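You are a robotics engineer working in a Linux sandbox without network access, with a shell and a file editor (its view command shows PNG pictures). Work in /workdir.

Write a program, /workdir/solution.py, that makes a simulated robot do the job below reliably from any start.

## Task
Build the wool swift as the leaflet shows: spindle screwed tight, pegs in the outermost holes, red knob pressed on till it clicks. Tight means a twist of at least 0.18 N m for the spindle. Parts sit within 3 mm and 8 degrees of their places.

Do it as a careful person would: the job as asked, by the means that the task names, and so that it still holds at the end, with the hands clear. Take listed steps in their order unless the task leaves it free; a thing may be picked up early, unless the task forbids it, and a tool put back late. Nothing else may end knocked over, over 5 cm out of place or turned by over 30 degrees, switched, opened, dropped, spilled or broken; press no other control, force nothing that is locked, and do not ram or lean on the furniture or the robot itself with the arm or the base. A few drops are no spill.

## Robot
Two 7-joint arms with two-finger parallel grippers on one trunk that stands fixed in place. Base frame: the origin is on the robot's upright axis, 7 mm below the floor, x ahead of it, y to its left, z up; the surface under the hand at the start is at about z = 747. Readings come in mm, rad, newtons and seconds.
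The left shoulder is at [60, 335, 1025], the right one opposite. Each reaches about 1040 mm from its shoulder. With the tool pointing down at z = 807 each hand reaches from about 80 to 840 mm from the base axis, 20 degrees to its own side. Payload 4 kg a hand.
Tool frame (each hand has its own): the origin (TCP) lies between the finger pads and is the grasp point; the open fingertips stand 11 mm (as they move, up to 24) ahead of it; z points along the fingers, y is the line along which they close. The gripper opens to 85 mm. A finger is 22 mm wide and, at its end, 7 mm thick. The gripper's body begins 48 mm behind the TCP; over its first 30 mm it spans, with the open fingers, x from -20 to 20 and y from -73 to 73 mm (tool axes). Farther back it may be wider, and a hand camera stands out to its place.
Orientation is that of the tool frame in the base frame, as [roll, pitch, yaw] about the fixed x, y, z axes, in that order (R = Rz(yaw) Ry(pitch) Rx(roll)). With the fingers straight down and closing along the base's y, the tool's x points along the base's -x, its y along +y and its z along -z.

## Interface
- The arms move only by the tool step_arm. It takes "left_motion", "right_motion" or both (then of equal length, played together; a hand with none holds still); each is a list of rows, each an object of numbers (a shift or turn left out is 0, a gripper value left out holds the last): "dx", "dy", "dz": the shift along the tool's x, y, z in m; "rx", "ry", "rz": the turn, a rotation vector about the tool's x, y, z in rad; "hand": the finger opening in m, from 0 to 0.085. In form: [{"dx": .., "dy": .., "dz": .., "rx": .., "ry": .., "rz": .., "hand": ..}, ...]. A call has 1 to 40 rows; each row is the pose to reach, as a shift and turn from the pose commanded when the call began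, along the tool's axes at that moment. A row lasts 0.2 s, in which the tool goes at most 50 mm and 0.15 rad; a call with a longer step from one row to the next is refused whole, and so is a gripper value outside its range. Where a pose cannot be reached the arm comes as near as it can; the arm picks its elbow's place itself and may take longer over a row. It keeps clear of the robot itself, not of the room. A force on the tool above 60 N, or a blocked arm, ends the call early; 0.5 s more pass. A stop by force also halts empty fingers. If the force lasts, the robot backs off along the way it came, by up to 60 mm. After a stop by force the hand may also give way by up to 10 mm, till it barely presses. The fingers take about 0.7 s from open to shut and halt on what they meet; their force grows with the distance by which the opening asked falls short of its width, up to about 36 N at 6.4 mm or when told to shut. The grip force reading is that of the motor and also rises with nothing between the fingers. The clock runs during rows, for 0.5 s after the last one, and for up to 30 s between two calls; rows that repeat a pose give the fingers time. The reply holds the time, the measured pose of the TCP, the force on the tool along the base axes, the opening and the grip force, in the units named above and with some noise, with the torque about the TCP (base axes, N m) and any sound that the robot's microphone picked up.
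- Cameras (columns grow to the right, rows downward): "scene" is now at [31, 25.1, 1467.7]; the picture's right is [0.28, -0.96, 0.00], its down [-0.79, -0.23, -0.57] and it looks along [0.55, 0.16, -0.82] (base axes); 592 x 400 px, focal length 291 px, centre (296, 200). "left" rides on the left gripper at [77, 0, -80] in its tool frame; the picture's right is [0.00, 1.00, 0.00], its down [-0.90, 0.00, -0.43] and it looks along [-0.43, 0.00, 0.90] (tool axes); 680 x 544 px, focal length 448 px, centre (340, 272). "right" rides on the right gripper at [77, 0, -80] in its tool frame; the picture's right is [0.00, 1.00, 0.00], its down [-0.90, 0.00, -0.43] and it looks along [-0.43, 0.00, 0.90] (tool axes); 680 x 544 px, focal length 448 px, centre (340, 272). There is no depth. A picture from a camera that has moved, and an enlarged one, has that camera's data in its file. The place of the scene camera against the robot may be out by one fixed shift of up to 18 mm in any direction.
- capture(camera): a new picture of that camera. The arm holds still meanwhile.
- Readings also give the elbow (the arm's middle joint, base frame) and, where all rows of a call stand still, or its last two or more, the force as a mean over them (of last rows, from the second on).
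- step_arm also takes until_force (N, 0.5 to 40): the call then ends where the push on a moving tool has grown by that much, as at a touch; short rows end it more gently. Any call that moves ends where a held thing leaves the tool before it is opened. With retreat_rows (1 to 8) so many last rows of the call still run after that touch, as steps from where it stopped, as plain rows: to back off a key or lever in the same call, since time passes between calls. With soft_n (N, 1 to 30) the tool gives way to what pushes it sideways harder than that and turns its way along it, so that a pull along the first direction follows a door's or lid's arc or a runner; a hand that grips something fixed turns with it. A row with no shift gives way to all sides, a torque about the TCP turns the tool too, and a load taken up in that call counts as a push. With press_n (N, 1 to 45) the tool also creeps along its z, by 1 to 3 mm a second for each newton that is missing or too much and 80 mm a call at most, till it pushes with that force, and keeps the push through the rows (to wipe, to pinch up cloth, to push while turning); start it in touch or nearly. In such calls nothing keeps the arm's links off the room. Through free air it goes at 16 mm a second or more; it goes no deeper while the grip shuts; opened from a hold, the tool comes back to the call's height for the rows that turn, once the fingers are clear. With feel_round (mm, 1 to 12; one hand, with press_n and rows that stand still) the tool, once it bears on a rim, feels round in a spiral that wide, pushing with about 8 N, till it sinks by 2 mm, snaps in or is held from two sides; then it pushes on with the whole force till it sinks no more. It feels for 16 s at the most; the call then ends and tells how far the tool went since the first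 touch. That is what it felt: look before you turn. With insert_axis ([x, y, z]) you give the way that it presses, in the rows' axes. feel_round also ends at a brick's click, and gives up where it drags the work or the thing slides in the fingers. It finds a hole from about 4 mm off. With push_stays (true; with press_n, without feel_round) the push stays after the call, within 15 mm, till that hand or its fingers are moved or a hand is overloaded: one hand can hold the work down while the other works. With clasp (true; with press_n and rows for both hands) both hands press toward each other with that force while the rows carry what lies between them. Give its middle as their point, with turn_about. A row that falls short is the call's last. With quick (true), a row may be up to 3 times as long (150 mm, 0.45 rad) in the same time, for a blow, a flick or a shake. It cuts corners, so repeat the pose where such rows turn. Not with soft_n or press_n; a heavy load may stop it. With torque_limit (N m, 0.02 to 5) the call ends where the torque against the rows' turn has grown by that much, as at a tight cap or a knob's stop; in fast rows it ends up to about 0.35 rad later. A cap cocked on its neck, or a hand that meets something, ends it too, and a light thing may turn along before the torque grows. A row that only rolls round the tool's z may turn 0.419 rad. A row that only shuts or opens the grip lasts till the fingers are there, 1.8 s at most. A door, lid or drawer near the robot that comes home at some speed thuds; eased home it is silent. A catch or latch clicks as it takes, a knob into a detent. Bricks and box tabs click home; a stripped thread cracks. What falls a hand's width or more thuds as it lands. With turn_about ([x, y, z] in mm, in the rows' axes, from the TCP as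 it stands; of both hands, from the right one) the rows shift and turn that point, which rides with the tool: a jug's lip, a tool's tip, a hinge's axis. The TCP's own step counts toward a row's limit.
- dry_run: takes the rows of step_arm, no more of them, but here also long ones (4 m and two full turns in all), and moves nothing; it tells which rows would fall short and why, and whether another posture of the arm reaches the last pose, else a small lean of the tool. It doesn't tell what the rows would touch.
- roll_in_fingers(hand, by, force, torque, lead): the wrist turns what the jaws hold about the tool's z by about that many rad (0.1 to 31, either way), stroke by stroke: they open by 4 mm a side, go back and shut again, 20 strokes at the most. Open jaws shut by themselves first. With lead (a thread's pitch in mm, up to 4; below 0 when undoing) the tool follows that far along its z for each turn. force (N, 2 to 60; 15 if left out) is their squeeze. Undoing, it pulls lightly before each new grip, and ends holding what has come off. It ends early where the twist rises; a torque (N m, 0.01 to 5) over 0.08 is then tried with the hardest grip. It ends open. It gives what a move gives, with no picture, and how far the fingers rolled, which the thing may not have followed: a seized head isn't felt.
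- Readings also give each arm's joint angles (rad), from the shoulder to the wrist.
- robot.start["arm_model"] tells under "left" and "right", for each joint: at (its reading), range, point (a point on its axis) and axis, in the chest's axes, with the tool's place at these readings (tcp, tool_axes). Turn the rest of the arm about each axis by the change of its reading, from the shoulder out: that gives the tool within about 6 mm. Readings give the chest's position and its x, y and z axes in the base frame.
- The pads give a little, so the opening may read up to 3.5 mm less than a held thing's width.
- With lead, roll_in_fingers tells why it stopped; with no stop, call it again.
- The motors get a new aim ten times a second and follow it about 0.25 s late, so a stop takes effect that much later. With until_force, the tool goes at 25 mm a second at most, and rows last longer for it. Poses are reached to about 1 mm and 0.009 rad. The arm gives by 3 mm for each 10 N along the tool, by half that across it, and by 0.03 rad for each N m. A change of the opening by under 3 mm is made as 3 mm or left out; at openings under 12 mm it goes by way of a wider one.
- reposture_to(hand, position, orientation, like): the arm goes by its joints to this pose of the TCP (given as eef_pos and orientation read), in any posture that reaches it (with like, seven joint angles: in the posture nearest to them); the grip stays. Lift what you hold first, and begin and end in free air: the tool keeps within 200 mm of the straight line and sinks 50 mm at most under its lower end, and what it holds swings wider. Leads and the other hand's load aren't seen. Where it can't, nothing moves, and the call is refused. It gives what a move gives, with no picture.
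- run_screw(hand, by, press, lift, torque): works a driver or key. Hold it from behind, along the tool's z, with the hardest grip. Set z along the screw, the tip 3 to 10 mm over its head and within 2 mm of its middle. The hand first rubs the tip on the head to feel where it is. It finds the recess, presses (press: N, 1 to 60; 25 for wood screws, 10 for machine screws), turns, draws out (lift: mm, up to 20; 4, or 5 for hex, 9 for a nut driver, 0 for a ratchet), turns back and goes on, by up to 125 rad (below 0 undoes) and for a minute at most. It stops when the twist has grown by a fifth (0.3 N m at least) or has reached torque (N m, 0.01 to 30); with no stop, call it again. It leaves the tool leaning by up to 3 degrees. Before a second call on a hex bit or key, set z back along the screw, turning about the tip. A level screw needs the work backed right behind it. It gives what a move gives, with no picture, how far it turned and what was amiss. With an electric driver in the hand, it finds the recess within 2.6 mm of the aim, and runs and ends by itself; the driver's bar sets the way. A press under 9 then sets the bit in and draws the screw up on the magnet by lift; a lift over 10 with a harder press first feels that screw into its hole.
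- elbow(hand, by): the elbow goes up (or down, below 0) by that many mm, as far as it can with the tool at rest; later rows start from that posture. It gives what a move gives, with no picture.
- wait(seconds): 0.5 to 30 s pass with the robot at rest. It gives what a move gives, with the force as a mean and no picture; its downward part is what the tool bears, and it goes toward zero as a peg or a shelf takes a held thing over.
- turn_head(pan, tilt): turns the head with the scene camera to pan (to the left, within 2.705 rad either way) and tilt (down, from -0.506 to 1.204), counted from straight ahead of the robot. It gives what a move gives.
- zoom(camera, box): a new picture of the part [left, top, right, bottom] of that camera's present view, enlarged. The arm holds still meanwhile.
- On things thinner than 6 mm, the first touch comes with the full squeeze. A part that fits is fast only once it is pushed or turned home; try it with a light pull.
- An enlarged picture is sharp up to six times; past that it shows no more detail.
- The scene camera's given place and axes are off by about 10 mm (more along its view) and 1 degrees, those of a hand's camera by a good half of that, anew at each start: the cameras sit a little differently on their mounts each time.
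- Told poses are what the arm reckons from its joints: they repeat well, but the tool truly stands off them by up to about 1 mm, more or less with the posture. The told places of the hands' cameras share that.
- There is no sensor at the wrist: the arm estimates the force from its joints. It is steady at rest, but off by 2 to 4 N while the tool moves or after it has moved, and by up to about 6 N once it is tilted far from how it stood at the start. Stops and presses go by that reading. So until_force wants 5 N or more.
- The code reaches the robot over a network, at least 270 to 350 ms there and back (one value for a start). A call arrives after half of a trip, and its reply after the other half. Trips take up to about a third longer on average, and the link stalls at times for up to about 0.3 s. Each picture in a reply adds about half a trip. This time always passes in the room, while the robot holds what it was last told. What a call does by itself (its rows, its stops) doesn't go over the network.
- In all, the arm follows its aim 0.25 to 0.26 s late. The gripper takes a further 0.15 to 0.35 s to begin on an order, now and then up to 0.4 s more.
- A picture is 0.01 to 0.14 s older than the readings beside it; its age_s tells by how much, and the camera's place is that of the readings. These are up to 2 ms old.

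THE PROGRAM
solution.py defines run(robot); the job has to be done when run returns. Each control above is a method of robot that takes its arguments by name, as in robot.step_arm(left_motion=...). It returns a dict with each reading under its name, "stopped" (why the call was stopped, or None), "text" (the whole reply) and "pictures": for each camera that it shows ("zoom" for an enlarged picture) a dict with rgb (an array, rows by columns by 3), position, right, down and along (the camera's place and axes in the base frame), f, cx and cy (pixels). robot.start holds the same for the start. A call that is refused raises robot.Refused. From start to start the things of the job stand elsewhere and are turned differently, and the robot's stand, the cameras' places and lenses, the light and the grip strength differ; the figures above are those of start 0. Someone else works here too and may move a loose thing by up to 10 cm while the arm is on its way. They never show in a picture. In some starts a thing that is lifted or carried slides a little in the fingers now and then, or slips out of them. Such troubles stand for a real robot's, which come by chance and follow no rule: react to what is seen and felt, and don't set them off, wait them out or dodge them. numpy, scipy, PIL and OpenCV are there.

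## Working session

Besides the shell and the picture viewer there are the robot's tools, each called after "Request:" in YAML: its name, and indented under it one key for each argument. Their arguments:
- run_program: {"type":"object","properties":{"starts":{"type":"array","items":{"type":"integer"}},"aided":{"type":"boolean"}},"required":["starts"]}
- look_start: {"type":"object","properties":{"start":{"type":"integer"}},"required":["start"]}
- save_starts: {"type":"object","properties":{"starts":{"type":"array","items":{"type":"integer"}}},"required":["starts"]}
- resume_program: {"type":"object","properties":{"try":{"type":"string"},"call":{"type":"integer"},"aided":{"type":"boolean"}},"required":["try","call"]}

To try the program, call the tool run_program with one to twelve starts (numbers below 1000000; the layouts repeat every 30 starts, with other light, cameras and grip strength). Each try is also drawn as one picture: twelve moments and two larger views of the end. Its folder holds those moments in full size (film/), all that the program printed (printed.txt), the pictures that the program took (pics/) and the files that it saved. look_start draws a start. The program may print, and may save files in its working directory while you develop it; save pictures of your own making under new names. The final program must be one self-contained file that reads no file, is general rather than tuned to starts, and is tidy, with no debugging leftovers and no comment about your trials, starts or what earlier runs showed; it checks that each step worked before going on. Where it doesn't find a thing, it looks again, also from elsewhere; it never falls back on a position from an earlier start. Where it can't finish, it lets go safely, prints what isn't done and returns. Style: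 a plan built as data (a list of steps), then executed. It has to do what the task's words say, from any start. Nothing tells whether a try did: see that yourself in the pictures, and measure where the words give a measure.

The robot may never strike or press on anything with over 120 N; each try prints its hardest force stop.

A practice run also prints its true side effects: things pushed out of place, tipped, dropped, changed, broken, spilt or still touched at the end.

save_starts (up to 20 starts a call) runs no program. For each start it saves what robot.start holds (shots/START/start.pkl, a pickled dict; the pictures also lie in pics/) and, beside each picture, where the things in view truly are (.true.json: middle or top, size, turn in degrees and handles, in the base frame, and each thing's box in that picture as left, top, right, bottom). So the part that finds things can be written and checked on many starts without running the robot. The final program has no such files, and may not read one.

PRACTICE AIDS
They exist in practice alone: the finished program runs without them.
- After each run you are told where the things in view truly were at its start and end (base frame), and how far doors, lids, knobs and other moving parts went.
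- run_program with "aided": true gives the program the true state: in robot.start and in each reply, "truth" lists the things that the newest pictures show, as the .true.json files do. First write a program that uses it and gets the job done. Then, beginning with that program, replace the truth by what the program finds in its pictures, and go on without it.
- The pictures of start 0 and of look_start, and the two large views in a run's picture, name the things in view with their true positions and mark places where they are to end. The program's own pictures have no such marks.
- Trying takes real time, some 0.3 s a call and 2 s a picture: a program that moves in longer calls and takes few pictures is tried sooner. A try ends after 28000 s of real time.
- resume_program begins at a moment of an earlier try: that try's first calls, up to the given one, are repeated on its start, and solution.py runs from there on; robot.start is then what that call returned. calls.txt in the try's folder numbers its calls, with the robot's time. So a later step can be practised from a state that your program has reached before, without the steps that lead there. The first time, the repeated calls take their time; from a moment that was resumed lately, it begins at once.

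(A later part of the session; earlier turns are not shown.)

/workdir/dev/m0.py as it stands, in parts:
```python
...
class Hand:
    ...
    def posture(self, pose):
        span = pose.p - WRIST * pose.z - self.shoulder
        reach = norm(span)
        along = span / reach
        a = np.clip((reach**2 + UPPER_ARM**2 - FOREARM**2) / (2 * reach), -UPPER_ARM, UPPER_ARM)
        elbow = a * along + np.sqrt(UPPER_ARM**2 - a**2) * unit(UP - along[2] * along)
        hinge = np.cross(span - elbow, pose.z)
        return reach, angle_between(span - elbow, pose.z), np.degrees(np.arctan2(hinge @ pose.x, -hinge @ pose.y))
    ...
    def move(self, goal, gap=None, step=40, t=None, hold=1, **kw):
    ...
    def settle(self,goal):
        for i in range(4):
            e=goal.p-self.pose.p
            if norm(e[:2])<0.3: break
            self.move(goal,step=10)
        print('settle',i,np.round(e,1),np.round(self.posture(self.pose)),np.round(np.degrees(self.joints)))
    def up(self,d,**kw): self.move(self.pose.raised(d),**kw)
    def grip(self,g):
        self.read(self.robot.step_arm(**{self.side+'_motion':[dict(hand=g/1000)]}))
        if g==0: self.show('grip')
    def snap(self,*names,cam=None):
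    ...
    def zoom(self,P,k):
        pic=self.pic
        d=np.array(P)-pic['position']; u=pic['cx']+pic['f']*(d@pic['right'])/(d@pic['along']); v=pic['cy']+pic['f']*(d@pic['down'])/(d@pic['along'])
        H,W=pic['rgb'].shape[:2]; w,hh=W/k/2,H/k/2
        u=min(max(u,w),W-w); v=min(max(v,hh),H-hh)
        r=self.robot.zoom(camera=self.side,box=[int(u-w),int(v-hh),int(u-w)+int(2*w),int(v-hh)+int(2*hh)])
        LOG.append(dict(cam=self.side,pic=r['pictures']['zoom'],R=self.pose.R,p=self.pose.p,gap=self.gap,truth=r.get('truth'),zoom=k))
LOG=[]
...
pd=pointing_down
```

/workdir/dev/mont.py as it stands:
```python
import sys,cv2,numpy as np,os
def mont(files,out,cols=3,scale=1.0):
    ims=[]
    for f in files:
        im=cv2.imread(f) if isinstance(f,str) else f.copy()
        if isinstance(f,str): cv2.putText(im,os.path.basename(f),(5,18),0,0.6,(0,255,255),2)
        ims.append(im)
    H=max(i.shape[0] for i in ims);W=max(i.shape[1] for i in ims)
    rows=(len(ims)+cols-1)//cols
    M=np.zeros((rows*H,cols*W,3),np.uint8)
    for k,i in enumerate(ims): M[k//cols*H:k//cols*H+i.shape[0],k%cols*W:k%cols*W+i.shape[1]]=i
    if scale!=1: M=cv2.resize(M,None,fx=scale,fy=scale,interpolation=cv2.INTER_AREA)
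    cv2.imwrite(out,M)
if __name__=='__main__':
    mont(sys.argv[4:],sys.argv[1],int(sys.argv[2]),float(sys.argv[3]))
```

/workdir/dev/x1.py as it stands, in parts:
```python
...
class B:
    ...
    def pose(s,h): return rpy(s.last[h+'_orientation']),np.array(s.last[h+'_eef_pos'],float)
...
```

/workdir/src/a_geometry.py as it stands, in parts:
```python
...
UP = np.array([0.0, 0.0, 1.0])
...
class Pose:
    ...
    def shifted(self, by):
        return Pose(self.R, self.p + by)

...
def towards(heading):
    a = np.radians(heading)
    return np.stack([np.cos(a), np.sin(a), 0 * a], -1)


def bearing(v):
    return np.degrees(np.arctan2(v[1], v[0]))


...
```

View /workdir/tmp/b.png

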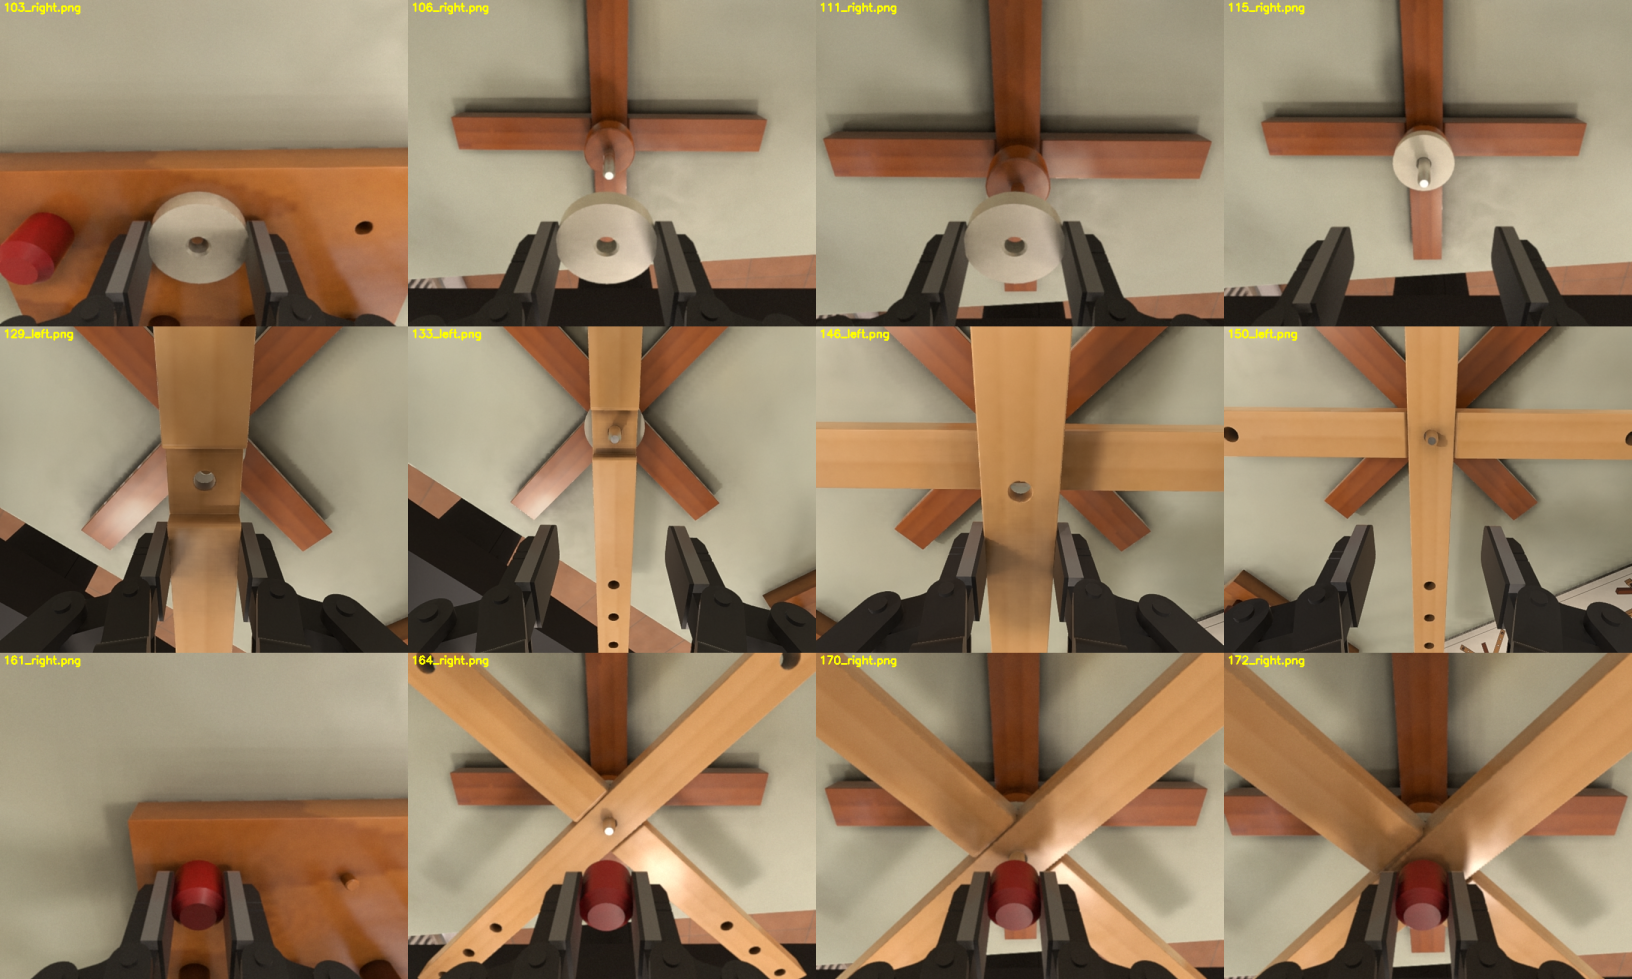

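```bash
cd /workdir && tail -8 runs/010_start23/calls.txt | head -3; cat src/a_geometry.py dev/m0.py > solution.py; cat >> solution.py <<'EOF'
def go(robot,L,R):
    zt=732.3
    H=np.array([439.3,11,zt])
    R.grip(40); R.up(30); R.grip(0); R.snap('red knob')
    L.move(pd(H+[0,170,170],270,75),gap=85); L.snap(); L.zoom(H+90*UP,4)
    R.settle(pd(H+(107+24+4)*UP,0))
    R.up(-10,step=1,until_force=6)
    for f in (20,28,36,45):
        R.up(0,hold=8,press_n=f); print([k for k in R.reply if not k.startswith(('left_','right_'))]); L.snap('red knob')
    L.zoom(H+90*UP,4)
    R.up(100)
    L.move(pd([450,400,zt+280],270))
    for P,a,off in (([587,-327],-44,0),([537,-323],-135,1.5)):
        P=np.r_[P,zt+6]; Q=H+210*towards(a)+83*UP
        R.move(pd(P+180*UP,-96),gap=36); R.snap(); R.move(pd(P+90*UP,-96),step=20); R.settle(pd(P+90*UP,-96)); R.grip(0); R.snap()
        R.up(25,step=5,t='lift'); R.up(110); 
        R.move(pd(Q+140*UP,0)); R.snap(); R.settle(pd(Q+94*UP+off*towards(a),0)); R.snap('skein peg'); R.zoom(Q+10*UP,3)
        if not off:
            L.move(pd(Q+[-20,260,70],270,85),gap=85); L.snap(); L.zoom(Q+50*UP,3); L.zoom(Q+10*UP,6)
        R.up(-22,step=1,until_force=5); R.snap('swift arm'); R.grip(36); R.up(80); R.snap('skein peg','swift arm')
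        if not off:
            L.snap(); L.zoom(Q+50*UP,3); L.move(pd([450,400,zt+280],270))
EOF
```

```text
139 386.9 s step_arm
140 387.2 s capture
141 390.5 s step_arm
```

Request:
resume_program:
  try: "010_start23"
  call: 140
  aided: true

```text
start 23: the program ran to its end; ended at 494 s after 68 calls; force stops 0; side effects: none; picture: runs/011_start23/film.png
truly, at the start (base frame, mm): swift base middle [548.0, 8.0, 741.0], turned 88.0 degrees; cross foot middle [563.0, 203.0, 741.0], turned 9.0 degrees; thick washer middle [510.0, -384.0, 757.0], turned 174.0 degrees; swift arm middle [545.0, 311.0, 740.0], turned 0.0 degrees; swift arm middle [481.0, 390.0, 740.0], turned 0.0 degrees; skein peg middle [437.0, -311.0, 794.0], turned 174.0 degrees; skein peg middle [487.0, -317.0, 794.0], turned 174.0 degrees; skein peg middle [537.0, -322.0, 794.0], turned 174.0 degrees; skein peg middle [587.0, -327.0, 794.0], turned 174.0 degrees; spindle middle [404.0, -193.0, 751.0], turned 5.0 degrees; red knob middle [577.0, -391.0, 763.0], turned -96.0 degrees; drilled block middle [508.0, -354.0, 745.0], turned -96.0 degrees; leaflet middle [806.0, -63.0, 865.0], turned -101.0 degrees
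truly, at the end (base frame, mm): swift base middle [440.0, 11.0, 741.0], turned 90.0 degrees; cross foot middle [440.0, 11.0, 741.0], turned 1.0 degrees; thick washer middle [440.0, 12.0, 795.0], turned -90.0 degrees; swift arm middle [441.0, 12.0, 807.0], turned 45.0 degrees; swift arm middle [440.0, 12.0, 807.0], turned 136.0 degrees; skein peg middle [441.0, -331.0, 799.0], turned 176.0 degrees; skein peg middle [487.0, -319.0, 794.0], turned 175.0 degrees; skein peg middle [293.0, -136.0, 864.0], turned -89.0 degrees; skein peg middle [518.0, -189.0, 741.0], turned 113.0 degrees; spindle middle [440.0, 11.0, 782.0], turned -48.0 degrees; red knob middle [440.0, 11.0, 827.0], turned 0.0 degrees; drilled block middle [509.0, -355.0, 745.0], turned -95.0 degrees
, 'truth', 'pictures']
    red knob [440.0, 12.0, 827.0] 0.0 2 [816.0, 839.0]
 r 419.1 [439.2  12.  861.7] F [-9.5, -8.5, 44.7] g 0.0 17.1 
['stopped', 'text', 'time', "right joints allow a turn about the tool's z of", 'chest position', 'chest axes', 'head pan, tilt', 'truth', 'pictures']
    red knob [440.0, 12.0, 827.0] 0.0 3 [816.0, 839.0]
settle 0 [0.  0.2 0.7] [538.  51. -97.] [ 19.  45.  32.  88. -27.  55. -75.]
grip r 432.6 [ 587.1 -327.1  827.9] F [-0.2, 0.5, 4.3] g 17.1 26.4 
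lift r 435.1 [ 587.2 -326.7  853.8] F [-2.1, 0.4, -1.6] g 17.1 26.3 
settle 0 [  0.2  -0.1 -45.5] [616.  74. -21.] [ 25.  39.  10.  68.  -6.  74. -16.]
    skein peg [441.0, -331.0, 799.0] 176.0 20 [742.0, 855.0]
    skein peg [487.0, -319.0, 794.0] 175.0 0 [738.0, 850.0]
    skein peg [537.0, -323.0, 794.0] 175.0 0 [738.0, 850.0]
    skein peg [591.0, -134.0, 921.0] -89.0 1 [865.0, 977.0]
 r 452.9 [ 590.3 -134.5  932.7] F [-0.5, -0.8, 1.7] g 17.1 26.5 
    swift arm [440.0, 11.0, 807.0] 45.0 0 [799.0, 815.0]
    swift arm [440.0, 11.0, 807.0] 136.0 180 [799.0, 815.0]
    swift arm [440.0, 11.0, 807.0] 46.0 0 [799.0, 815.0]
    swift arm [440.0, 11.0, 807.0] 137.0 180 [799.0, 815.0]
    skein peg [441.0, -331.0, 799.0] 176.0 20 [742.0, 855.0]
    skein peg [487.0, -319.0, 794.0] 175.0 0 [738.0, 850.0]
    skein peg [537.0, -323.0, 794.0] 175.0 0 [738.0, 850.0]
    skein peg [518.0, -189.0, 741.0] 113.0 90 [731.0, 751.0]
settle 2 [-0.1  0.  -0.2] [490.  45. -97.] [ 20.  40.  30.  99. -25.  49. -74.]
grip r 471.8 [ 537.1 -323.1  828.4] F [0.9, -1.1, 0.8] g 17.1 27.5 
lift r 474.3 [ 536.9 -322.5  853.4] F [0.1, -2.1, -0.6] g 17.1 27.0 
settle 2 [0.  0.  0.6] [358.  45. -40.] [ 46.  10.   8. 125.  -2.  45. -37.]
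    skein peg [441.0, -331.0, 799.0] 176.0 20 [742.0, 855.0]
    skein peg [487.0, -319.0, 794.0] 175.0 0 [738.0, 850.0]
    skein peg [290.0, -138.0, 875.0] -89.0 0 [819.0, 931.0]
    skein peg [518.0, -189.0, 741.0] 113.0 90 [731.0, 751.0]
 r 489.9 [ 290.  -139.1  888.3] F [-1.9, 0.2, 4.5] g 17.1 26.7 
    swift arm [440.0, 11.0, 808.0] 45.0 3 [788.0, 829.0]
    swift arm [440.0, 11.0, 808.0] 136.0 177 [799.0, 817.0]
    swift arm [441.0, 12.0, 807.0] 45.0 0 [799.0, 815.0]
    swift arm [440.0, 12.0, 807.0] 136.0 180 [799.0, 815.0]
    skein peg [441.0, -331.0, 799.0] 176.0 20 [742.0, 855.0]
    skein peg [487.0, -319.0, 794.0] 175.0 0 [738.0, 850.0]
    skein peg [293.0, -136.0, 864.0] -89.0 2 [808.0, 921.0]
    skein peg [518.0, -189.0, 741.0] 113.0 90 [731.0, 751.0]
```

```bash
cd /workdir; d=$(ls -d runs/* | tail -1); head -24 $d/printed.txt | cut -c1-250; python3 dev/mont.py tmp/b.png 4 0.7 $(ls $d/pics/*zoom.png | tail -8) $d/film/11*
```

```text
grip r 394.5 [438.   11.3 874.8] F [0.2, -0.3, 0.7] g 0.0 21.9 
    red knob [440.0, 12.0, 829.0] 0.0 0 [818.0, 840.0]
settle 3 [-0.6 -0.2  0.2] [533.  54. -43.] [ 48.  37.   9.  89.  -6.  54. -37.]
 r 407.0 [438.7  11.1 863.3] F [-0.6, -0.9, 1.7] g 0.0 17.0 ["stopped in row 8 (right hand): the force on the tool changed by as much as was asked; the commanded pose now lies on the row's line, as far along as t"]
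 r 409.7 [438.9  11.5 862.9] F [-4.8, -4.6, 20.4] g 0.0 17.2 
['stopped', 'text', 'time', "right joints allow a turn about the tool's z of", 'chest position', 'chest axes', 'head pan, tilt', 'truth', 'pictures']
    red knob [440.0, 12.0, 828.0] 0.0 2 [817.0, 840.0]
 r 412.8 [439.   11.8 861.8] F [-6.8, -5.0, 27.9] g 0.0 17.0 ['heard: snap']
['stopped', 'text', 'time', "right joints allow a turn about the tool's z of", 'chest position', 'chest axes', 'head pan, tilt', 'heard', 'truth', 'pictures']
    red knob [440.0, 12.0, 827.0] 0.0 2 [816.0, 839.0]
 r 415.9 [439.1  11.9 861.8] F [-8.7, -6.9, 36.6] g 0.0 16.9 
['stopped', 'text', 'time', "right joints allow a turn about the tool's z of", 'chest position', 'chest axes', 'head pan, tilt', 'truth', 'pictures']
    red knob [440.0, 12.0, 827.0] 0.0 2 [816.0, 839.0]
 r 419.1 [439.2  12.  861.7] F [-9.5, -8.5, 44.7] g 0.0 17.1 
['stopped', 'text', 'time', "right joints allow a turn about the tool's z of", 'chest position', 'chest axes', 'head pan, tilt', 'truth', 'pictures']
    red knob [440.0, 12.0, 827.0] 0.0 3 [816.0, 839.0]
settle 0 [0.  0.2 0.7] [538.  51. -97.] [ 19.  45.  32.  88. -27.  55. -75.]
grip r 432.6 [ 587.1 -327.1  827.9] F [-0.2, 0.5, 4.3] g 17.1 26.4 
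lift r 435.1 [ 587.2 -326.7  853.8] F [-2.1, 0.4, -1.6] g 17.1 26.3 
settle 0 [  0.2  -0.1 -45.5] [616.  74. -21.] [ 25.  39.  10.  68.  -6.  74. -16.]
    skein peg [441.0, -331.0, 799.0] 176.0 20 [742.0, 855.0]
    skein peg [487.0, -319.0, 794.0] 175.0 0 [738.0, 850.0]
    skein peg [537.0, -323.0, 794.0] 175.0 0 [738.0, 850.0]
    skein peg [591.0, -134.0, 921.0] -89.0 1 [865.0, 977.0]
```

View /workdir/tmp/b.png

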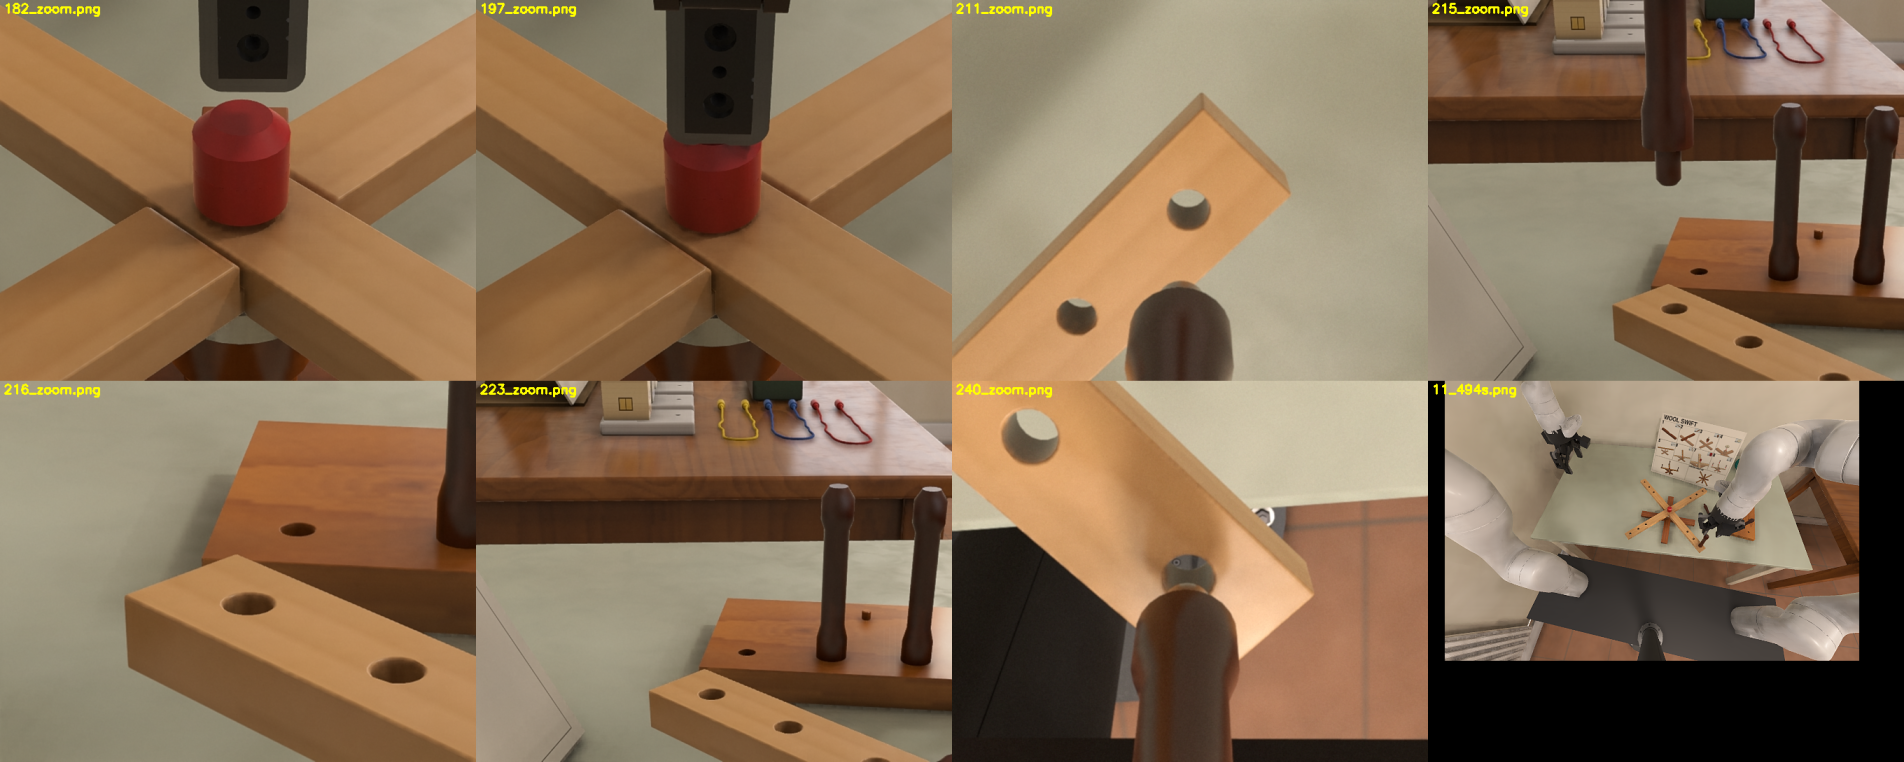

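```bash
cd /workdir && tail -9 runs/011_start23/calls.txt ; sed -i 's/if norm(e\[:2\])<0.3: break/if norm(e[:2])<0.3 and abs(e[2])<1: break/' dev/m0.py; cat src/a_geometry.py dev/m0.py > solution.py; cat >> solution.py <<'EOF'
def go(robot,L,R):
    zt=732.3
    H=np.array([440,11.5,zt])
    Q=H+210*towards(-135)+83*UP
    def peg():
        T=L.snap(); print([ (t['centre'],t['tilt'],t['foot_top_z']) for t in T.get('skein peg',[]) if t['centre'][0]<400],[ (t['tilt']) for t in T.get('swift arm',[])]); L.zoom(Q,6)
    L.move(pd(Q+[0,230,110],270,70),gap=85); peg()
    R.settle(pd(R.pose.p+[1.2,1.0,0],0)); peg()
    for i in range(7):
        R.up(-3,step=1,t='dn',hold=3); peg()
        if R.reply['right_ft_force'][2]>4: break
    R.grip(36); peg()
EOF
```

```text
200 482.2 s step_arm
201 483.5 s step_arm
202 483.8 s capture
203 484.3 s zoom
204 489.9 s step_arm
205 490.3 s capture
206 491.8 s step_arm
207 493.3 s step_arm
208 493.6 s capture
```

Request:
resume_program:
  try: "011_start23"
  call: 203
  aided: true

```text
start 23: the program ran to its end; ended at 501 s after 5 calls; force stops 0; side effects: swift peg3 is still touched; picture: runs/012_start23/film.png
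truly, at the start (base frame, mm): swift base middle [548.0, 8.0, 741.0], turned 88.0 degrees; cross foot middle [563.0, 203.0, 741.0], turned 9.0 degrees; thick washer middle [510.0, -384.0, 757.0], turned 174.0 degrees; swift arm middle [545.0, 311.0, 740.0], turned 0.0 degrees; swift arm middle [481.0, 390.0, 740.0], turned 0.0 degrees; skein peg middle [437.0, -311.0, 794.0], turned 174.0 degrees; skein peg middle [487.0, -317.0, 794.0], turned 174.0 degrees; skein peg middle [537.0, -322.0, 794.0], turned 174.0 degrees; skein peg middle [587.0, -327.0, 794.0], turned 174.0 degrees; spindle middle [404.0, -193.0, 751.0], turned 5.0 degrees; red knob middle [577.0, -391.0, 763.0], turned -96.0 degrees; drilled block middle [508.0, -354.0, 745.0], turned -96.0 degrees; leaflet middle [806.0, -63.0, 865.0], turned -101.0 degrees
truly, at the end (base frame, mm): swift base middle [440.0, 11.0, 741.0], turned 90.0 degrees; cross foot middle [440.0, 11.0, 741.0], turned 1.0 degrees; swift arm middle [440.0, 11.0, 807.0], turned 46.0 degrees; swift arm middle [440.0, 11.0, 807.0], turned 137.0 degrees; skein peg middle [441.0, -331.0, 799.0], turned 176.0 degrees; skein peg middle [290.0, -138.0, 875.0], turned -89.0 degrees; skein peg middle [518.0, -189.0, 741.0], turned 113.0 degrees; red knob middle [440.0, 11.0, 827.0], turned 0.0 degrees; drilled block middle [509.0, -355.0, 745.0], turned -95.0 degrees
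 l 500.7 [293.9  94.9 925.5] F [-0.4, 0.9, -0.9] g 85.3 0.0 ['left hand out of reach, approached as far as the arm can: row 6 (row 6: joint 4, 7 at its end (1 is at the shoulder); short by 3.0 mm and 0.035 rad)']
trouble reach
```

```bash
cd /workdir; d=$(ls -d runs/* | tail -1); python3 dev/mont.py tmp/b.png 5 0.5 $(ls $d/pics/*zoom.png | tail -10)
```

```text
(no output)
```

View /workdir/tmp/b.png

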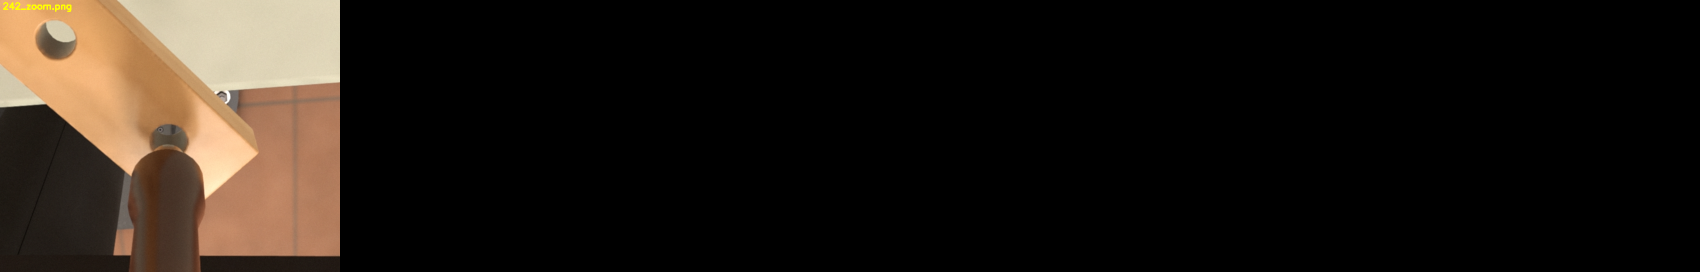

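```bash
cd /workdir && sed -i 's/L.move(pd(Q+\[0,230,110\],270,70),gap=85)/L.move(pd(Q+[130,230,150],275,55),gap=85)/; s/R.pose.p+\[1.2,1.0,0\]/R.pose.p+[2.5,-0.5,0]/' solution.py
```

```text
(no output)
```

Request:
resume_program:
  try: "011_start23"
  call: 203
  aided: true

```text
start 23: the program ran to its end; ended at 521 s after 35 calls; force stops 0; side effects: none; picture: runs/013_start23/film.png
truly, at the start (base frame, mm): swift base middle [548.0, 8.0, 741.0], turned 88.0 degrees; cross foot middle [563.0, 203.0, 741.0], turned 9.0 degrees; thick washer middle [510.0, -384.0, 757.0], turned 174.0 degrees; swift arm middle [545.0, 311.0, 740.0], turned 0.0 degrees; swift arm middle [481.0, 390.0, 740.0], turned 0.0 degrees; skein peg middle [437.0, -311.0, 794.0], turned 174.0 degrees; skein peg middle [487.0, -317.0, 794.0], turned 174.0 degrees; skein peg middle [537.0, -322.0, 794.0], turned 174.0 degrees; skein peg middle [587.0, -327.0, 794.0], turned 174.0 degrees; spindle middle [404.0, -193.0, 751.0], turned 5.0 degrees; red knob middle [577.0, -391.0, 763.0], turned -96.0 degrees; drilled block middle [508.0, -354.0, 745.0], turned -96.0 degrees; leaflet middle [806.0, -63.0, 865.0], turned -101.0 degrees
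truly, at the end (base frame, mm): swift base middle [440.0, 12.0, 741.0], turned 90.0 degrees; cross foot middle [440.0, 11.0, 741.0], turned 1.0 degrees; swift arm middle [441.0, 12.0, 807.0], turned 46.0 degrees; swift arm middle [441.0, 12.0, 807.0], turned 137.0 degrees; skein peg middle [441.0, -331.0, 799.0], turned 176.0 degrees; skein peg middle [487.0, -319.0, 794.0], turned 175.0 degrees; skein peg middle [295.0, -136.0, 865.0], turned -89.0 degrees; skein peg middle [518.0, -189.0, 741.0], turned 113.0 degrees; spindle middle [440.0, 12.0, 782.0], turned -48.0 degrees; red knob middle [440.0, 12.0, 827.0], turned 0.0 degrees; drilled block middle [509.0, -355.0, 745.0], turned -95.0 degrees; leaflet middle [806.0, -63.0, 865.0], turned -101.0 degrees
[([290.0, -138.0, 875.0], 0, [819.0, 931.0])] [0, 180]
settle 3 [-0.6  0.  -0.9] [360.  45. -40.] [ 46.  10.   8. 124.  -2.  45. -37.]
[([293.0, -139.0, 875.0], 0, [819.0, 931.0])] [0, 180]
dn r 498.7 [ 292.  -139.3  905.4] F [1.0, -2.1, 1.2] g 17.1 27.0 
[([293.0, -139.0, 872.0], 0, [816.0, 928.0])] [0, 180]
dn r 501.9 [ 292.3 -139.   902.6] F [-0.3, -2.2, 2.4] g 17.1 26.9 
[([293.0, -139.0, 869.0], 0, [813.0, 925.0])] [0, 180]
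dn r 504.9 [ 292.3 -139.2  899.6] F [0.0, -2.0, 2.7] g 17.1 26.7 
[([293.0, -139.0, 866.0], 0, [810.0, 922.0])] [1, 179]
dn r 508.0 [ 292.1 -139.1  896.6] F [0.4, -1.2, 2.0] g 17.1 26.8 
[([293.0, -139.0, 863.0], 0, [807.0, 919.0])] [2, 178]
dn r 511.1 [ 292.3 -138.9  893.7] F [0.4, -1.0, 2.1] g 17.1 27.0 
[([293.0, -138.0, 860.0], 0, [804.0, 916.0])] [3, 177]
dn r 514.2 [ 292.3 -138.8  891.2] F [-0.6, -0.3, 3.5] g 17.1 27.1 
[([293.0, -138.0, 857.0], 0, [801.0, 913.0])] [3, 177]
dn r 517.2 [ 292.5 -138.9  888.7] F [-0.4, -0.7, 5.0] g 17.1 26.3 
[([293.0, -138.0, 855.0], 0, [799.0, 911.0])] [3, 177]
[([295.0, -136.0, 865.0], 3, [808.0, 921.0])] [0, 180]
```

```bash
cd /workdir; d=$(ls -d runs/* | tail -1); python3 dev/mont.py tmp/b.png 5 0.5 $(ls $d/pics/*zoom.png | tail -10)
```

```text
(no output)
```

View /workdir/tmp/b.png

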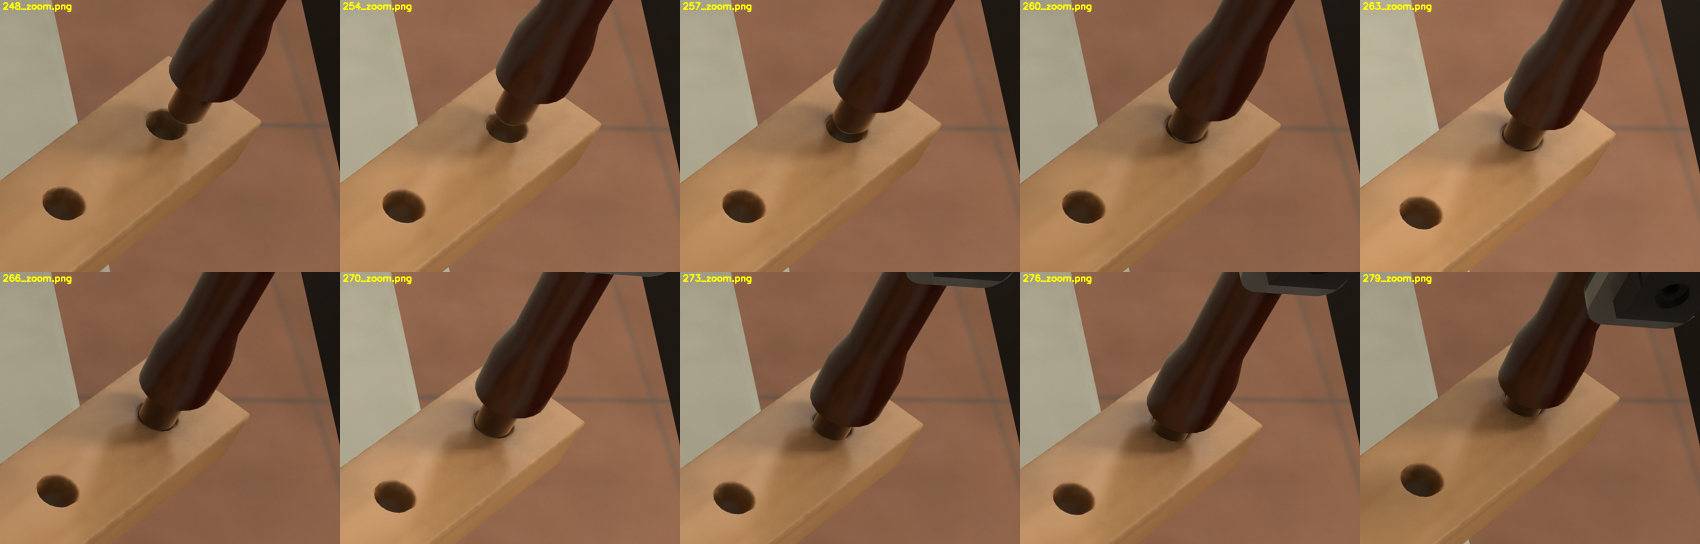

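```bash
cd /workdir && cat src/a_geometry.py dev/m0.py > solution.py; cat >> solution.py <<'EOF'
def go(robot,L,R):
    zt=732.3
    H=np.array([440,11.5,zt])
    Q=H+210*towards(-134)+83*UP
    def peg():
        T=R.snap(); print([ (t['centre'],t['tilt'],t['foot_top_z']) for t in T.get('skein peg',[]) if t['centre'][0]<400],[ (t['tilt'],t['yaw']) for t in T.get('swift arm',[])],R.reply['left_ft_force']); R.zoom(Q,4)
    G=H+140*towards(45.8)+(67+22)*UP
    L.move(pd(G+80*UP,45.8),gap=50); L.move(pd(G,45.8),step=15); L.settle(pd(G,45.8)); L.grip(0)
    R.settle(pd(R.pose.p+[2.8,-0.5,0],0)); peg()
    for i in range(9):
        R.up(-3,step=1,t='dn',hold=3); peg()
        if R.reply['right_ft_force'][2]>17: break
    R.grip(36); peg(); L.grip(50); peg()
EOF
```

```text
(no output)
```

Request:
resume_program:
  try: "011_start23"
  call: 203
  aided: true

```text
start 23: the program ran to its end; ended at 540 s after 48 calls; force stops 0; side effects: none; picture: runs/014_start23/film.png
truly, at the start (base frame, mm): swift base middle [548.0, 8.0, 741.0], turned 88.0 degrees; cross foot middle [563.0, 203.0, 741.0], turned 9.0 degrees; thick washer middle [510.0, -384.0, 757.0], turned 174.0 degrees; swift arm middle [545.0, 311.0, 740.0], turned 0.0 degrees; swift arm middle [481.0, 390.0, 740.0], turned 0.0 degrees; skein peg middle [437.0, -311.0, 794.0], turned 174.0 degrees; skein peg middle [487.0, -317.0, 794.0], turned 174.0 degrees; skein peg middle [537.0, -322.0, 794.0], turned 174.0 degrees; skein peg middle [587.0, -327.0, 794.0], turned 174.0 degrees; spindle middle [404.0, -193.0, 751.0], turned 5.0 degrees; red knob middle [577.0, -391.0, 763.0], turned -96.0 degrees; drilled block middle [508.0, -354.0, 745.0], turned -96.0 degrees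; leaflet middle [806.0, -63.0, 865.0], turned -101.0 degrees
truly, at the end (base frame, mm): swift base middle [440.0, 12.0, 741.0], turned 90.0 degrees; cross foot middle [440.0, 11.0, 741.0], turned 1.0 degrees; swift arm middle [440.0, 12.0, 807.0], turned 46.0 degrees; swift arm middle [440.0, 12.0, 807.0], turned 137.0 degrees; skein peg middle [441.0, -331.0, 799.0], turned 176.0 degrees; skein peg middle [294.0, -138.0, 857.0], turned -89.0 degrees; skein peg middle [518.0, -189.0, 741.0], turned 113.0 degrees; red knob middle [440.0, 12.0, 827.0], turned 0.0 degrees; leaflet middle [806.0, -63.0, 865.0], turned -101.0 degrees; drilled block middle [509.0, -355.0, 745.0], turned -95.0 degrees
settle 3 [-0.3 -0.6  0.2] [538.  50.  71.] [ 46.  47.  37.  89. -32.  56. -45.]
grip l 501.0 [537.1 111.4 821.3] F [0.3, 0.3, -0.5] g 29.9 26.7 
settle 3 [-0.5  0.   0.2] [359.  45. -40.] [ 46.  10.   8. 124.  -2.  45. -37.]
[([293.0, -139.0, 875.0], 0, [819.0, 931.0])] [(0, 46.0), (180, 137.0)] [0.3, 0.5, -0.3]
dn r 509.1 [ 291.9 -139.   906.4] F [0.4, -1.3, 1.0] g 17.1 27.3 
[([293.0, -138.0, 872.0], 0, [816.0, 928.0])] [(0, 46.0), (180, 137.0)] [0.4, 0.4, -0.4]
dn r 512.2 [ 291.9 -139.3  903.2] F [-0.4, -1.3, 1.8] g 17.1 26.8 
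[([293.0, -139.0, 869.0], 0, [813.0, 926.0])] [(0, 46.0), (180, 137.0)] [0.5, 0.3, -0.3]
dn r 515.2 [ 292.4 -139.2  900.7] F [0.2, -1.6, 5.7] g 17.1 26.9 
[([293.0, -139.0, 867.0], 0, [811.0, 923.0])] [(0, 46.0), (180, 137.0)] [0.4, -0.1, 0.9]
dn r 518.3 [ 292.4 -139.3  898.5] F [-0.5, -1.0, 7.3] g 17.1 26.5 
[([293.0, -139.0, 865.0], 0, [809.0, 921.0])] [(0, 46.0), (180, 137.0)] [0.3, 0.0, 2.0]
dn r 521.3 [ 292.5 -139.4  895. ] F [-0.7, -0.9, 6.8] g 17.1 26.9 
[([293.0, -139.0, 861.0], 0, [805.0, 917.0])] [(1, 46.0), (179, 137.0)] [0.2, 0.1, 3.3]
dn r 524.3 [ 292.5 -139.3  892.6] F [-0.5, -0.9, 7.2] g 17.1 27.5 
[([293.0, -139.0, 859.0], 0, [803.0, 915.0])] [(1, 46.0), (179, 137.0)] [0.1, 0.1, 4.0]
dn r 527.3 [ 292.6 -139.   889.7] F [-0.6, -0.9, 7.4] g 17.1 27.0 
[([293.0, -138.0, 856.0], 0, [800.0, 912.0])] [(1, 46.0), (179, 137.0)] [0.3, 0.2, 4.1]
dn r 530.4 [ 291.9 -139.   887.6] F [0.2, -0.6, 9.2] g 17.1 26.8 
[([293.0, -138.0, 854.0], 0, [798.0, 910.0])] [(1, 46.0), (179, 137.0)] [0.5, -0.1, 5.0]
dn r 533.5 [ 292.2 -139.1  885.4] F [-1.4, -0.9, 11.6] g 17.1 26.6 
[([293.0, -138.0, 851.0], 0, [795.0, 908.0])] [(2, 46.0), (178, 137.0)] [-0.1, 0.6, 7.6]
[([294.0, -138.0, 857.0], 1, [801.0, 913.0])] [(0, 46.0), (180, 137.0)] [1.3, 0.1, 0.5]
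[([294.0, -138.0, 857.0], 1, [801.0, 913.0])] [(0, 46.0), (180, 137.0)] [1.3, 0.1, 0.5]
```

```bash
cd /workdir; d=$(ls -d runs/* | tail -1); python3 dev/mont.py tmp/b.png 6 0.4 $(ls $d/pics/*zoom.png | tail -12)
```

```text
(no output)
```

View /workdir/tmp/b.png

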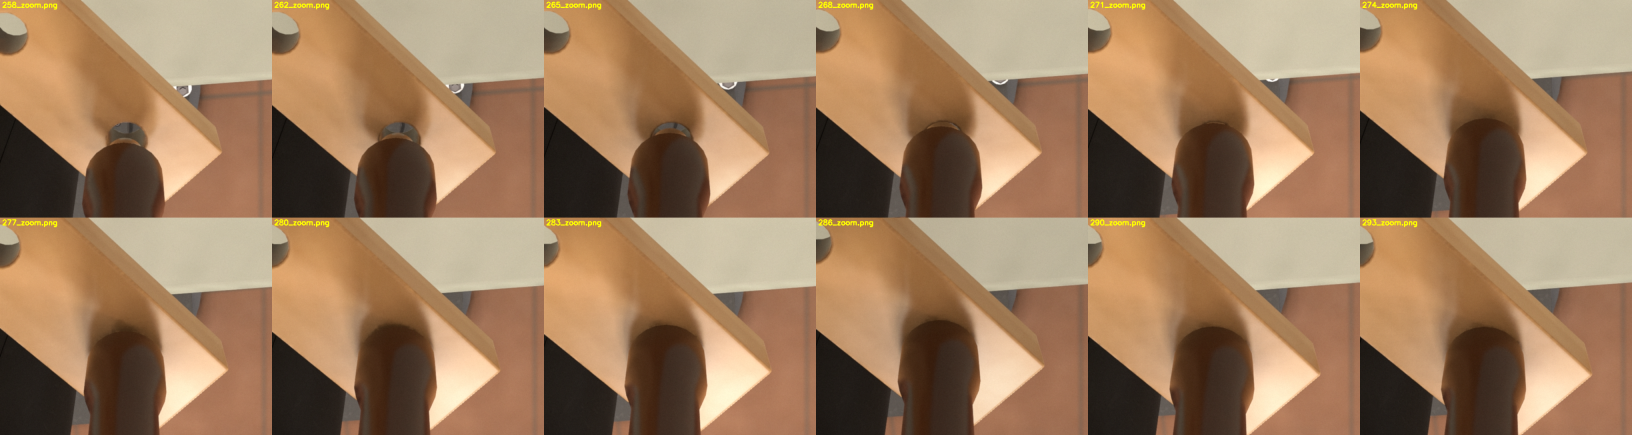

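```bash
cd /workdir && cat src/a_geometry.py dev/m0.py > solution.py; cat >> solution.py <<'EOF'
def go(robot,L,R):
    T={}
    for t in robot.start['truth']: T.setdefault(t['name'],[]).append(t)
    zt=T['swift base'][0]['foot_top_z'][0]
    C=lambda n,i=0: np.array(T[n][i]['centre'])
    def park(h): h.move(pd([330,450*np.sign(h.shoulder[1]),zt+380],-90*np.sign(h.shoulder[1])),gap=85)
    def view(h,P,rel,lean,dist,xo):
        g=pd([0,0,0],bearing(P-h.shoulder)+rel,lean)
        g=g.shifted(P-g@[xo,0,dist])
        if h.posture(g)[0]>715 or g.p[0]>700: return
        try: h.move(g,hold=3)
        except Trouble: pass
        h.snap(); return True
    for h in (L,R):
        h.snap()
    park(L); park(R)
    robot.turn_head(pan=0.05,tilt=0.95)
    L.snap(cam='scene'); L.side='scene'
    for y in (330,0,-330): L.zoom([520,y,zt],2.2)
    L.side='left'
    for h in (L,R):
        B=C('swift base')
        view(h,B,-100,0,170,20); view(h,B,0,25,150,10); view(h,B,100,0,190,50); view(h,B,40,-15,140,10)
        h.move(pd([430,0,zt+150],0),hold=3); h.snap()
        for g in (50,16): h.grip(g); h.up(0,hold=2); h.snap()
        h.grip(85); h.up(100)
        if h is L:
            view(h,C('cross foot'),0,15,200,30); view(h,C('swift arm'),-80,0,290,30); view(h,C('swift arm',1),0,15,160,10)
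        else:
            view(h,C('drilled block'),-90,0,220,20); view(h,C('drilled block'),30,10,220,20)
            view(h,C('spindle'),0,20,170,20); view(h,C('spindle'),90,0,170,10)
        h.up(60); park(h)
    for e in LOG: e['truth0']=robot.start['truth']
EOF
```

```text
(no output)
```

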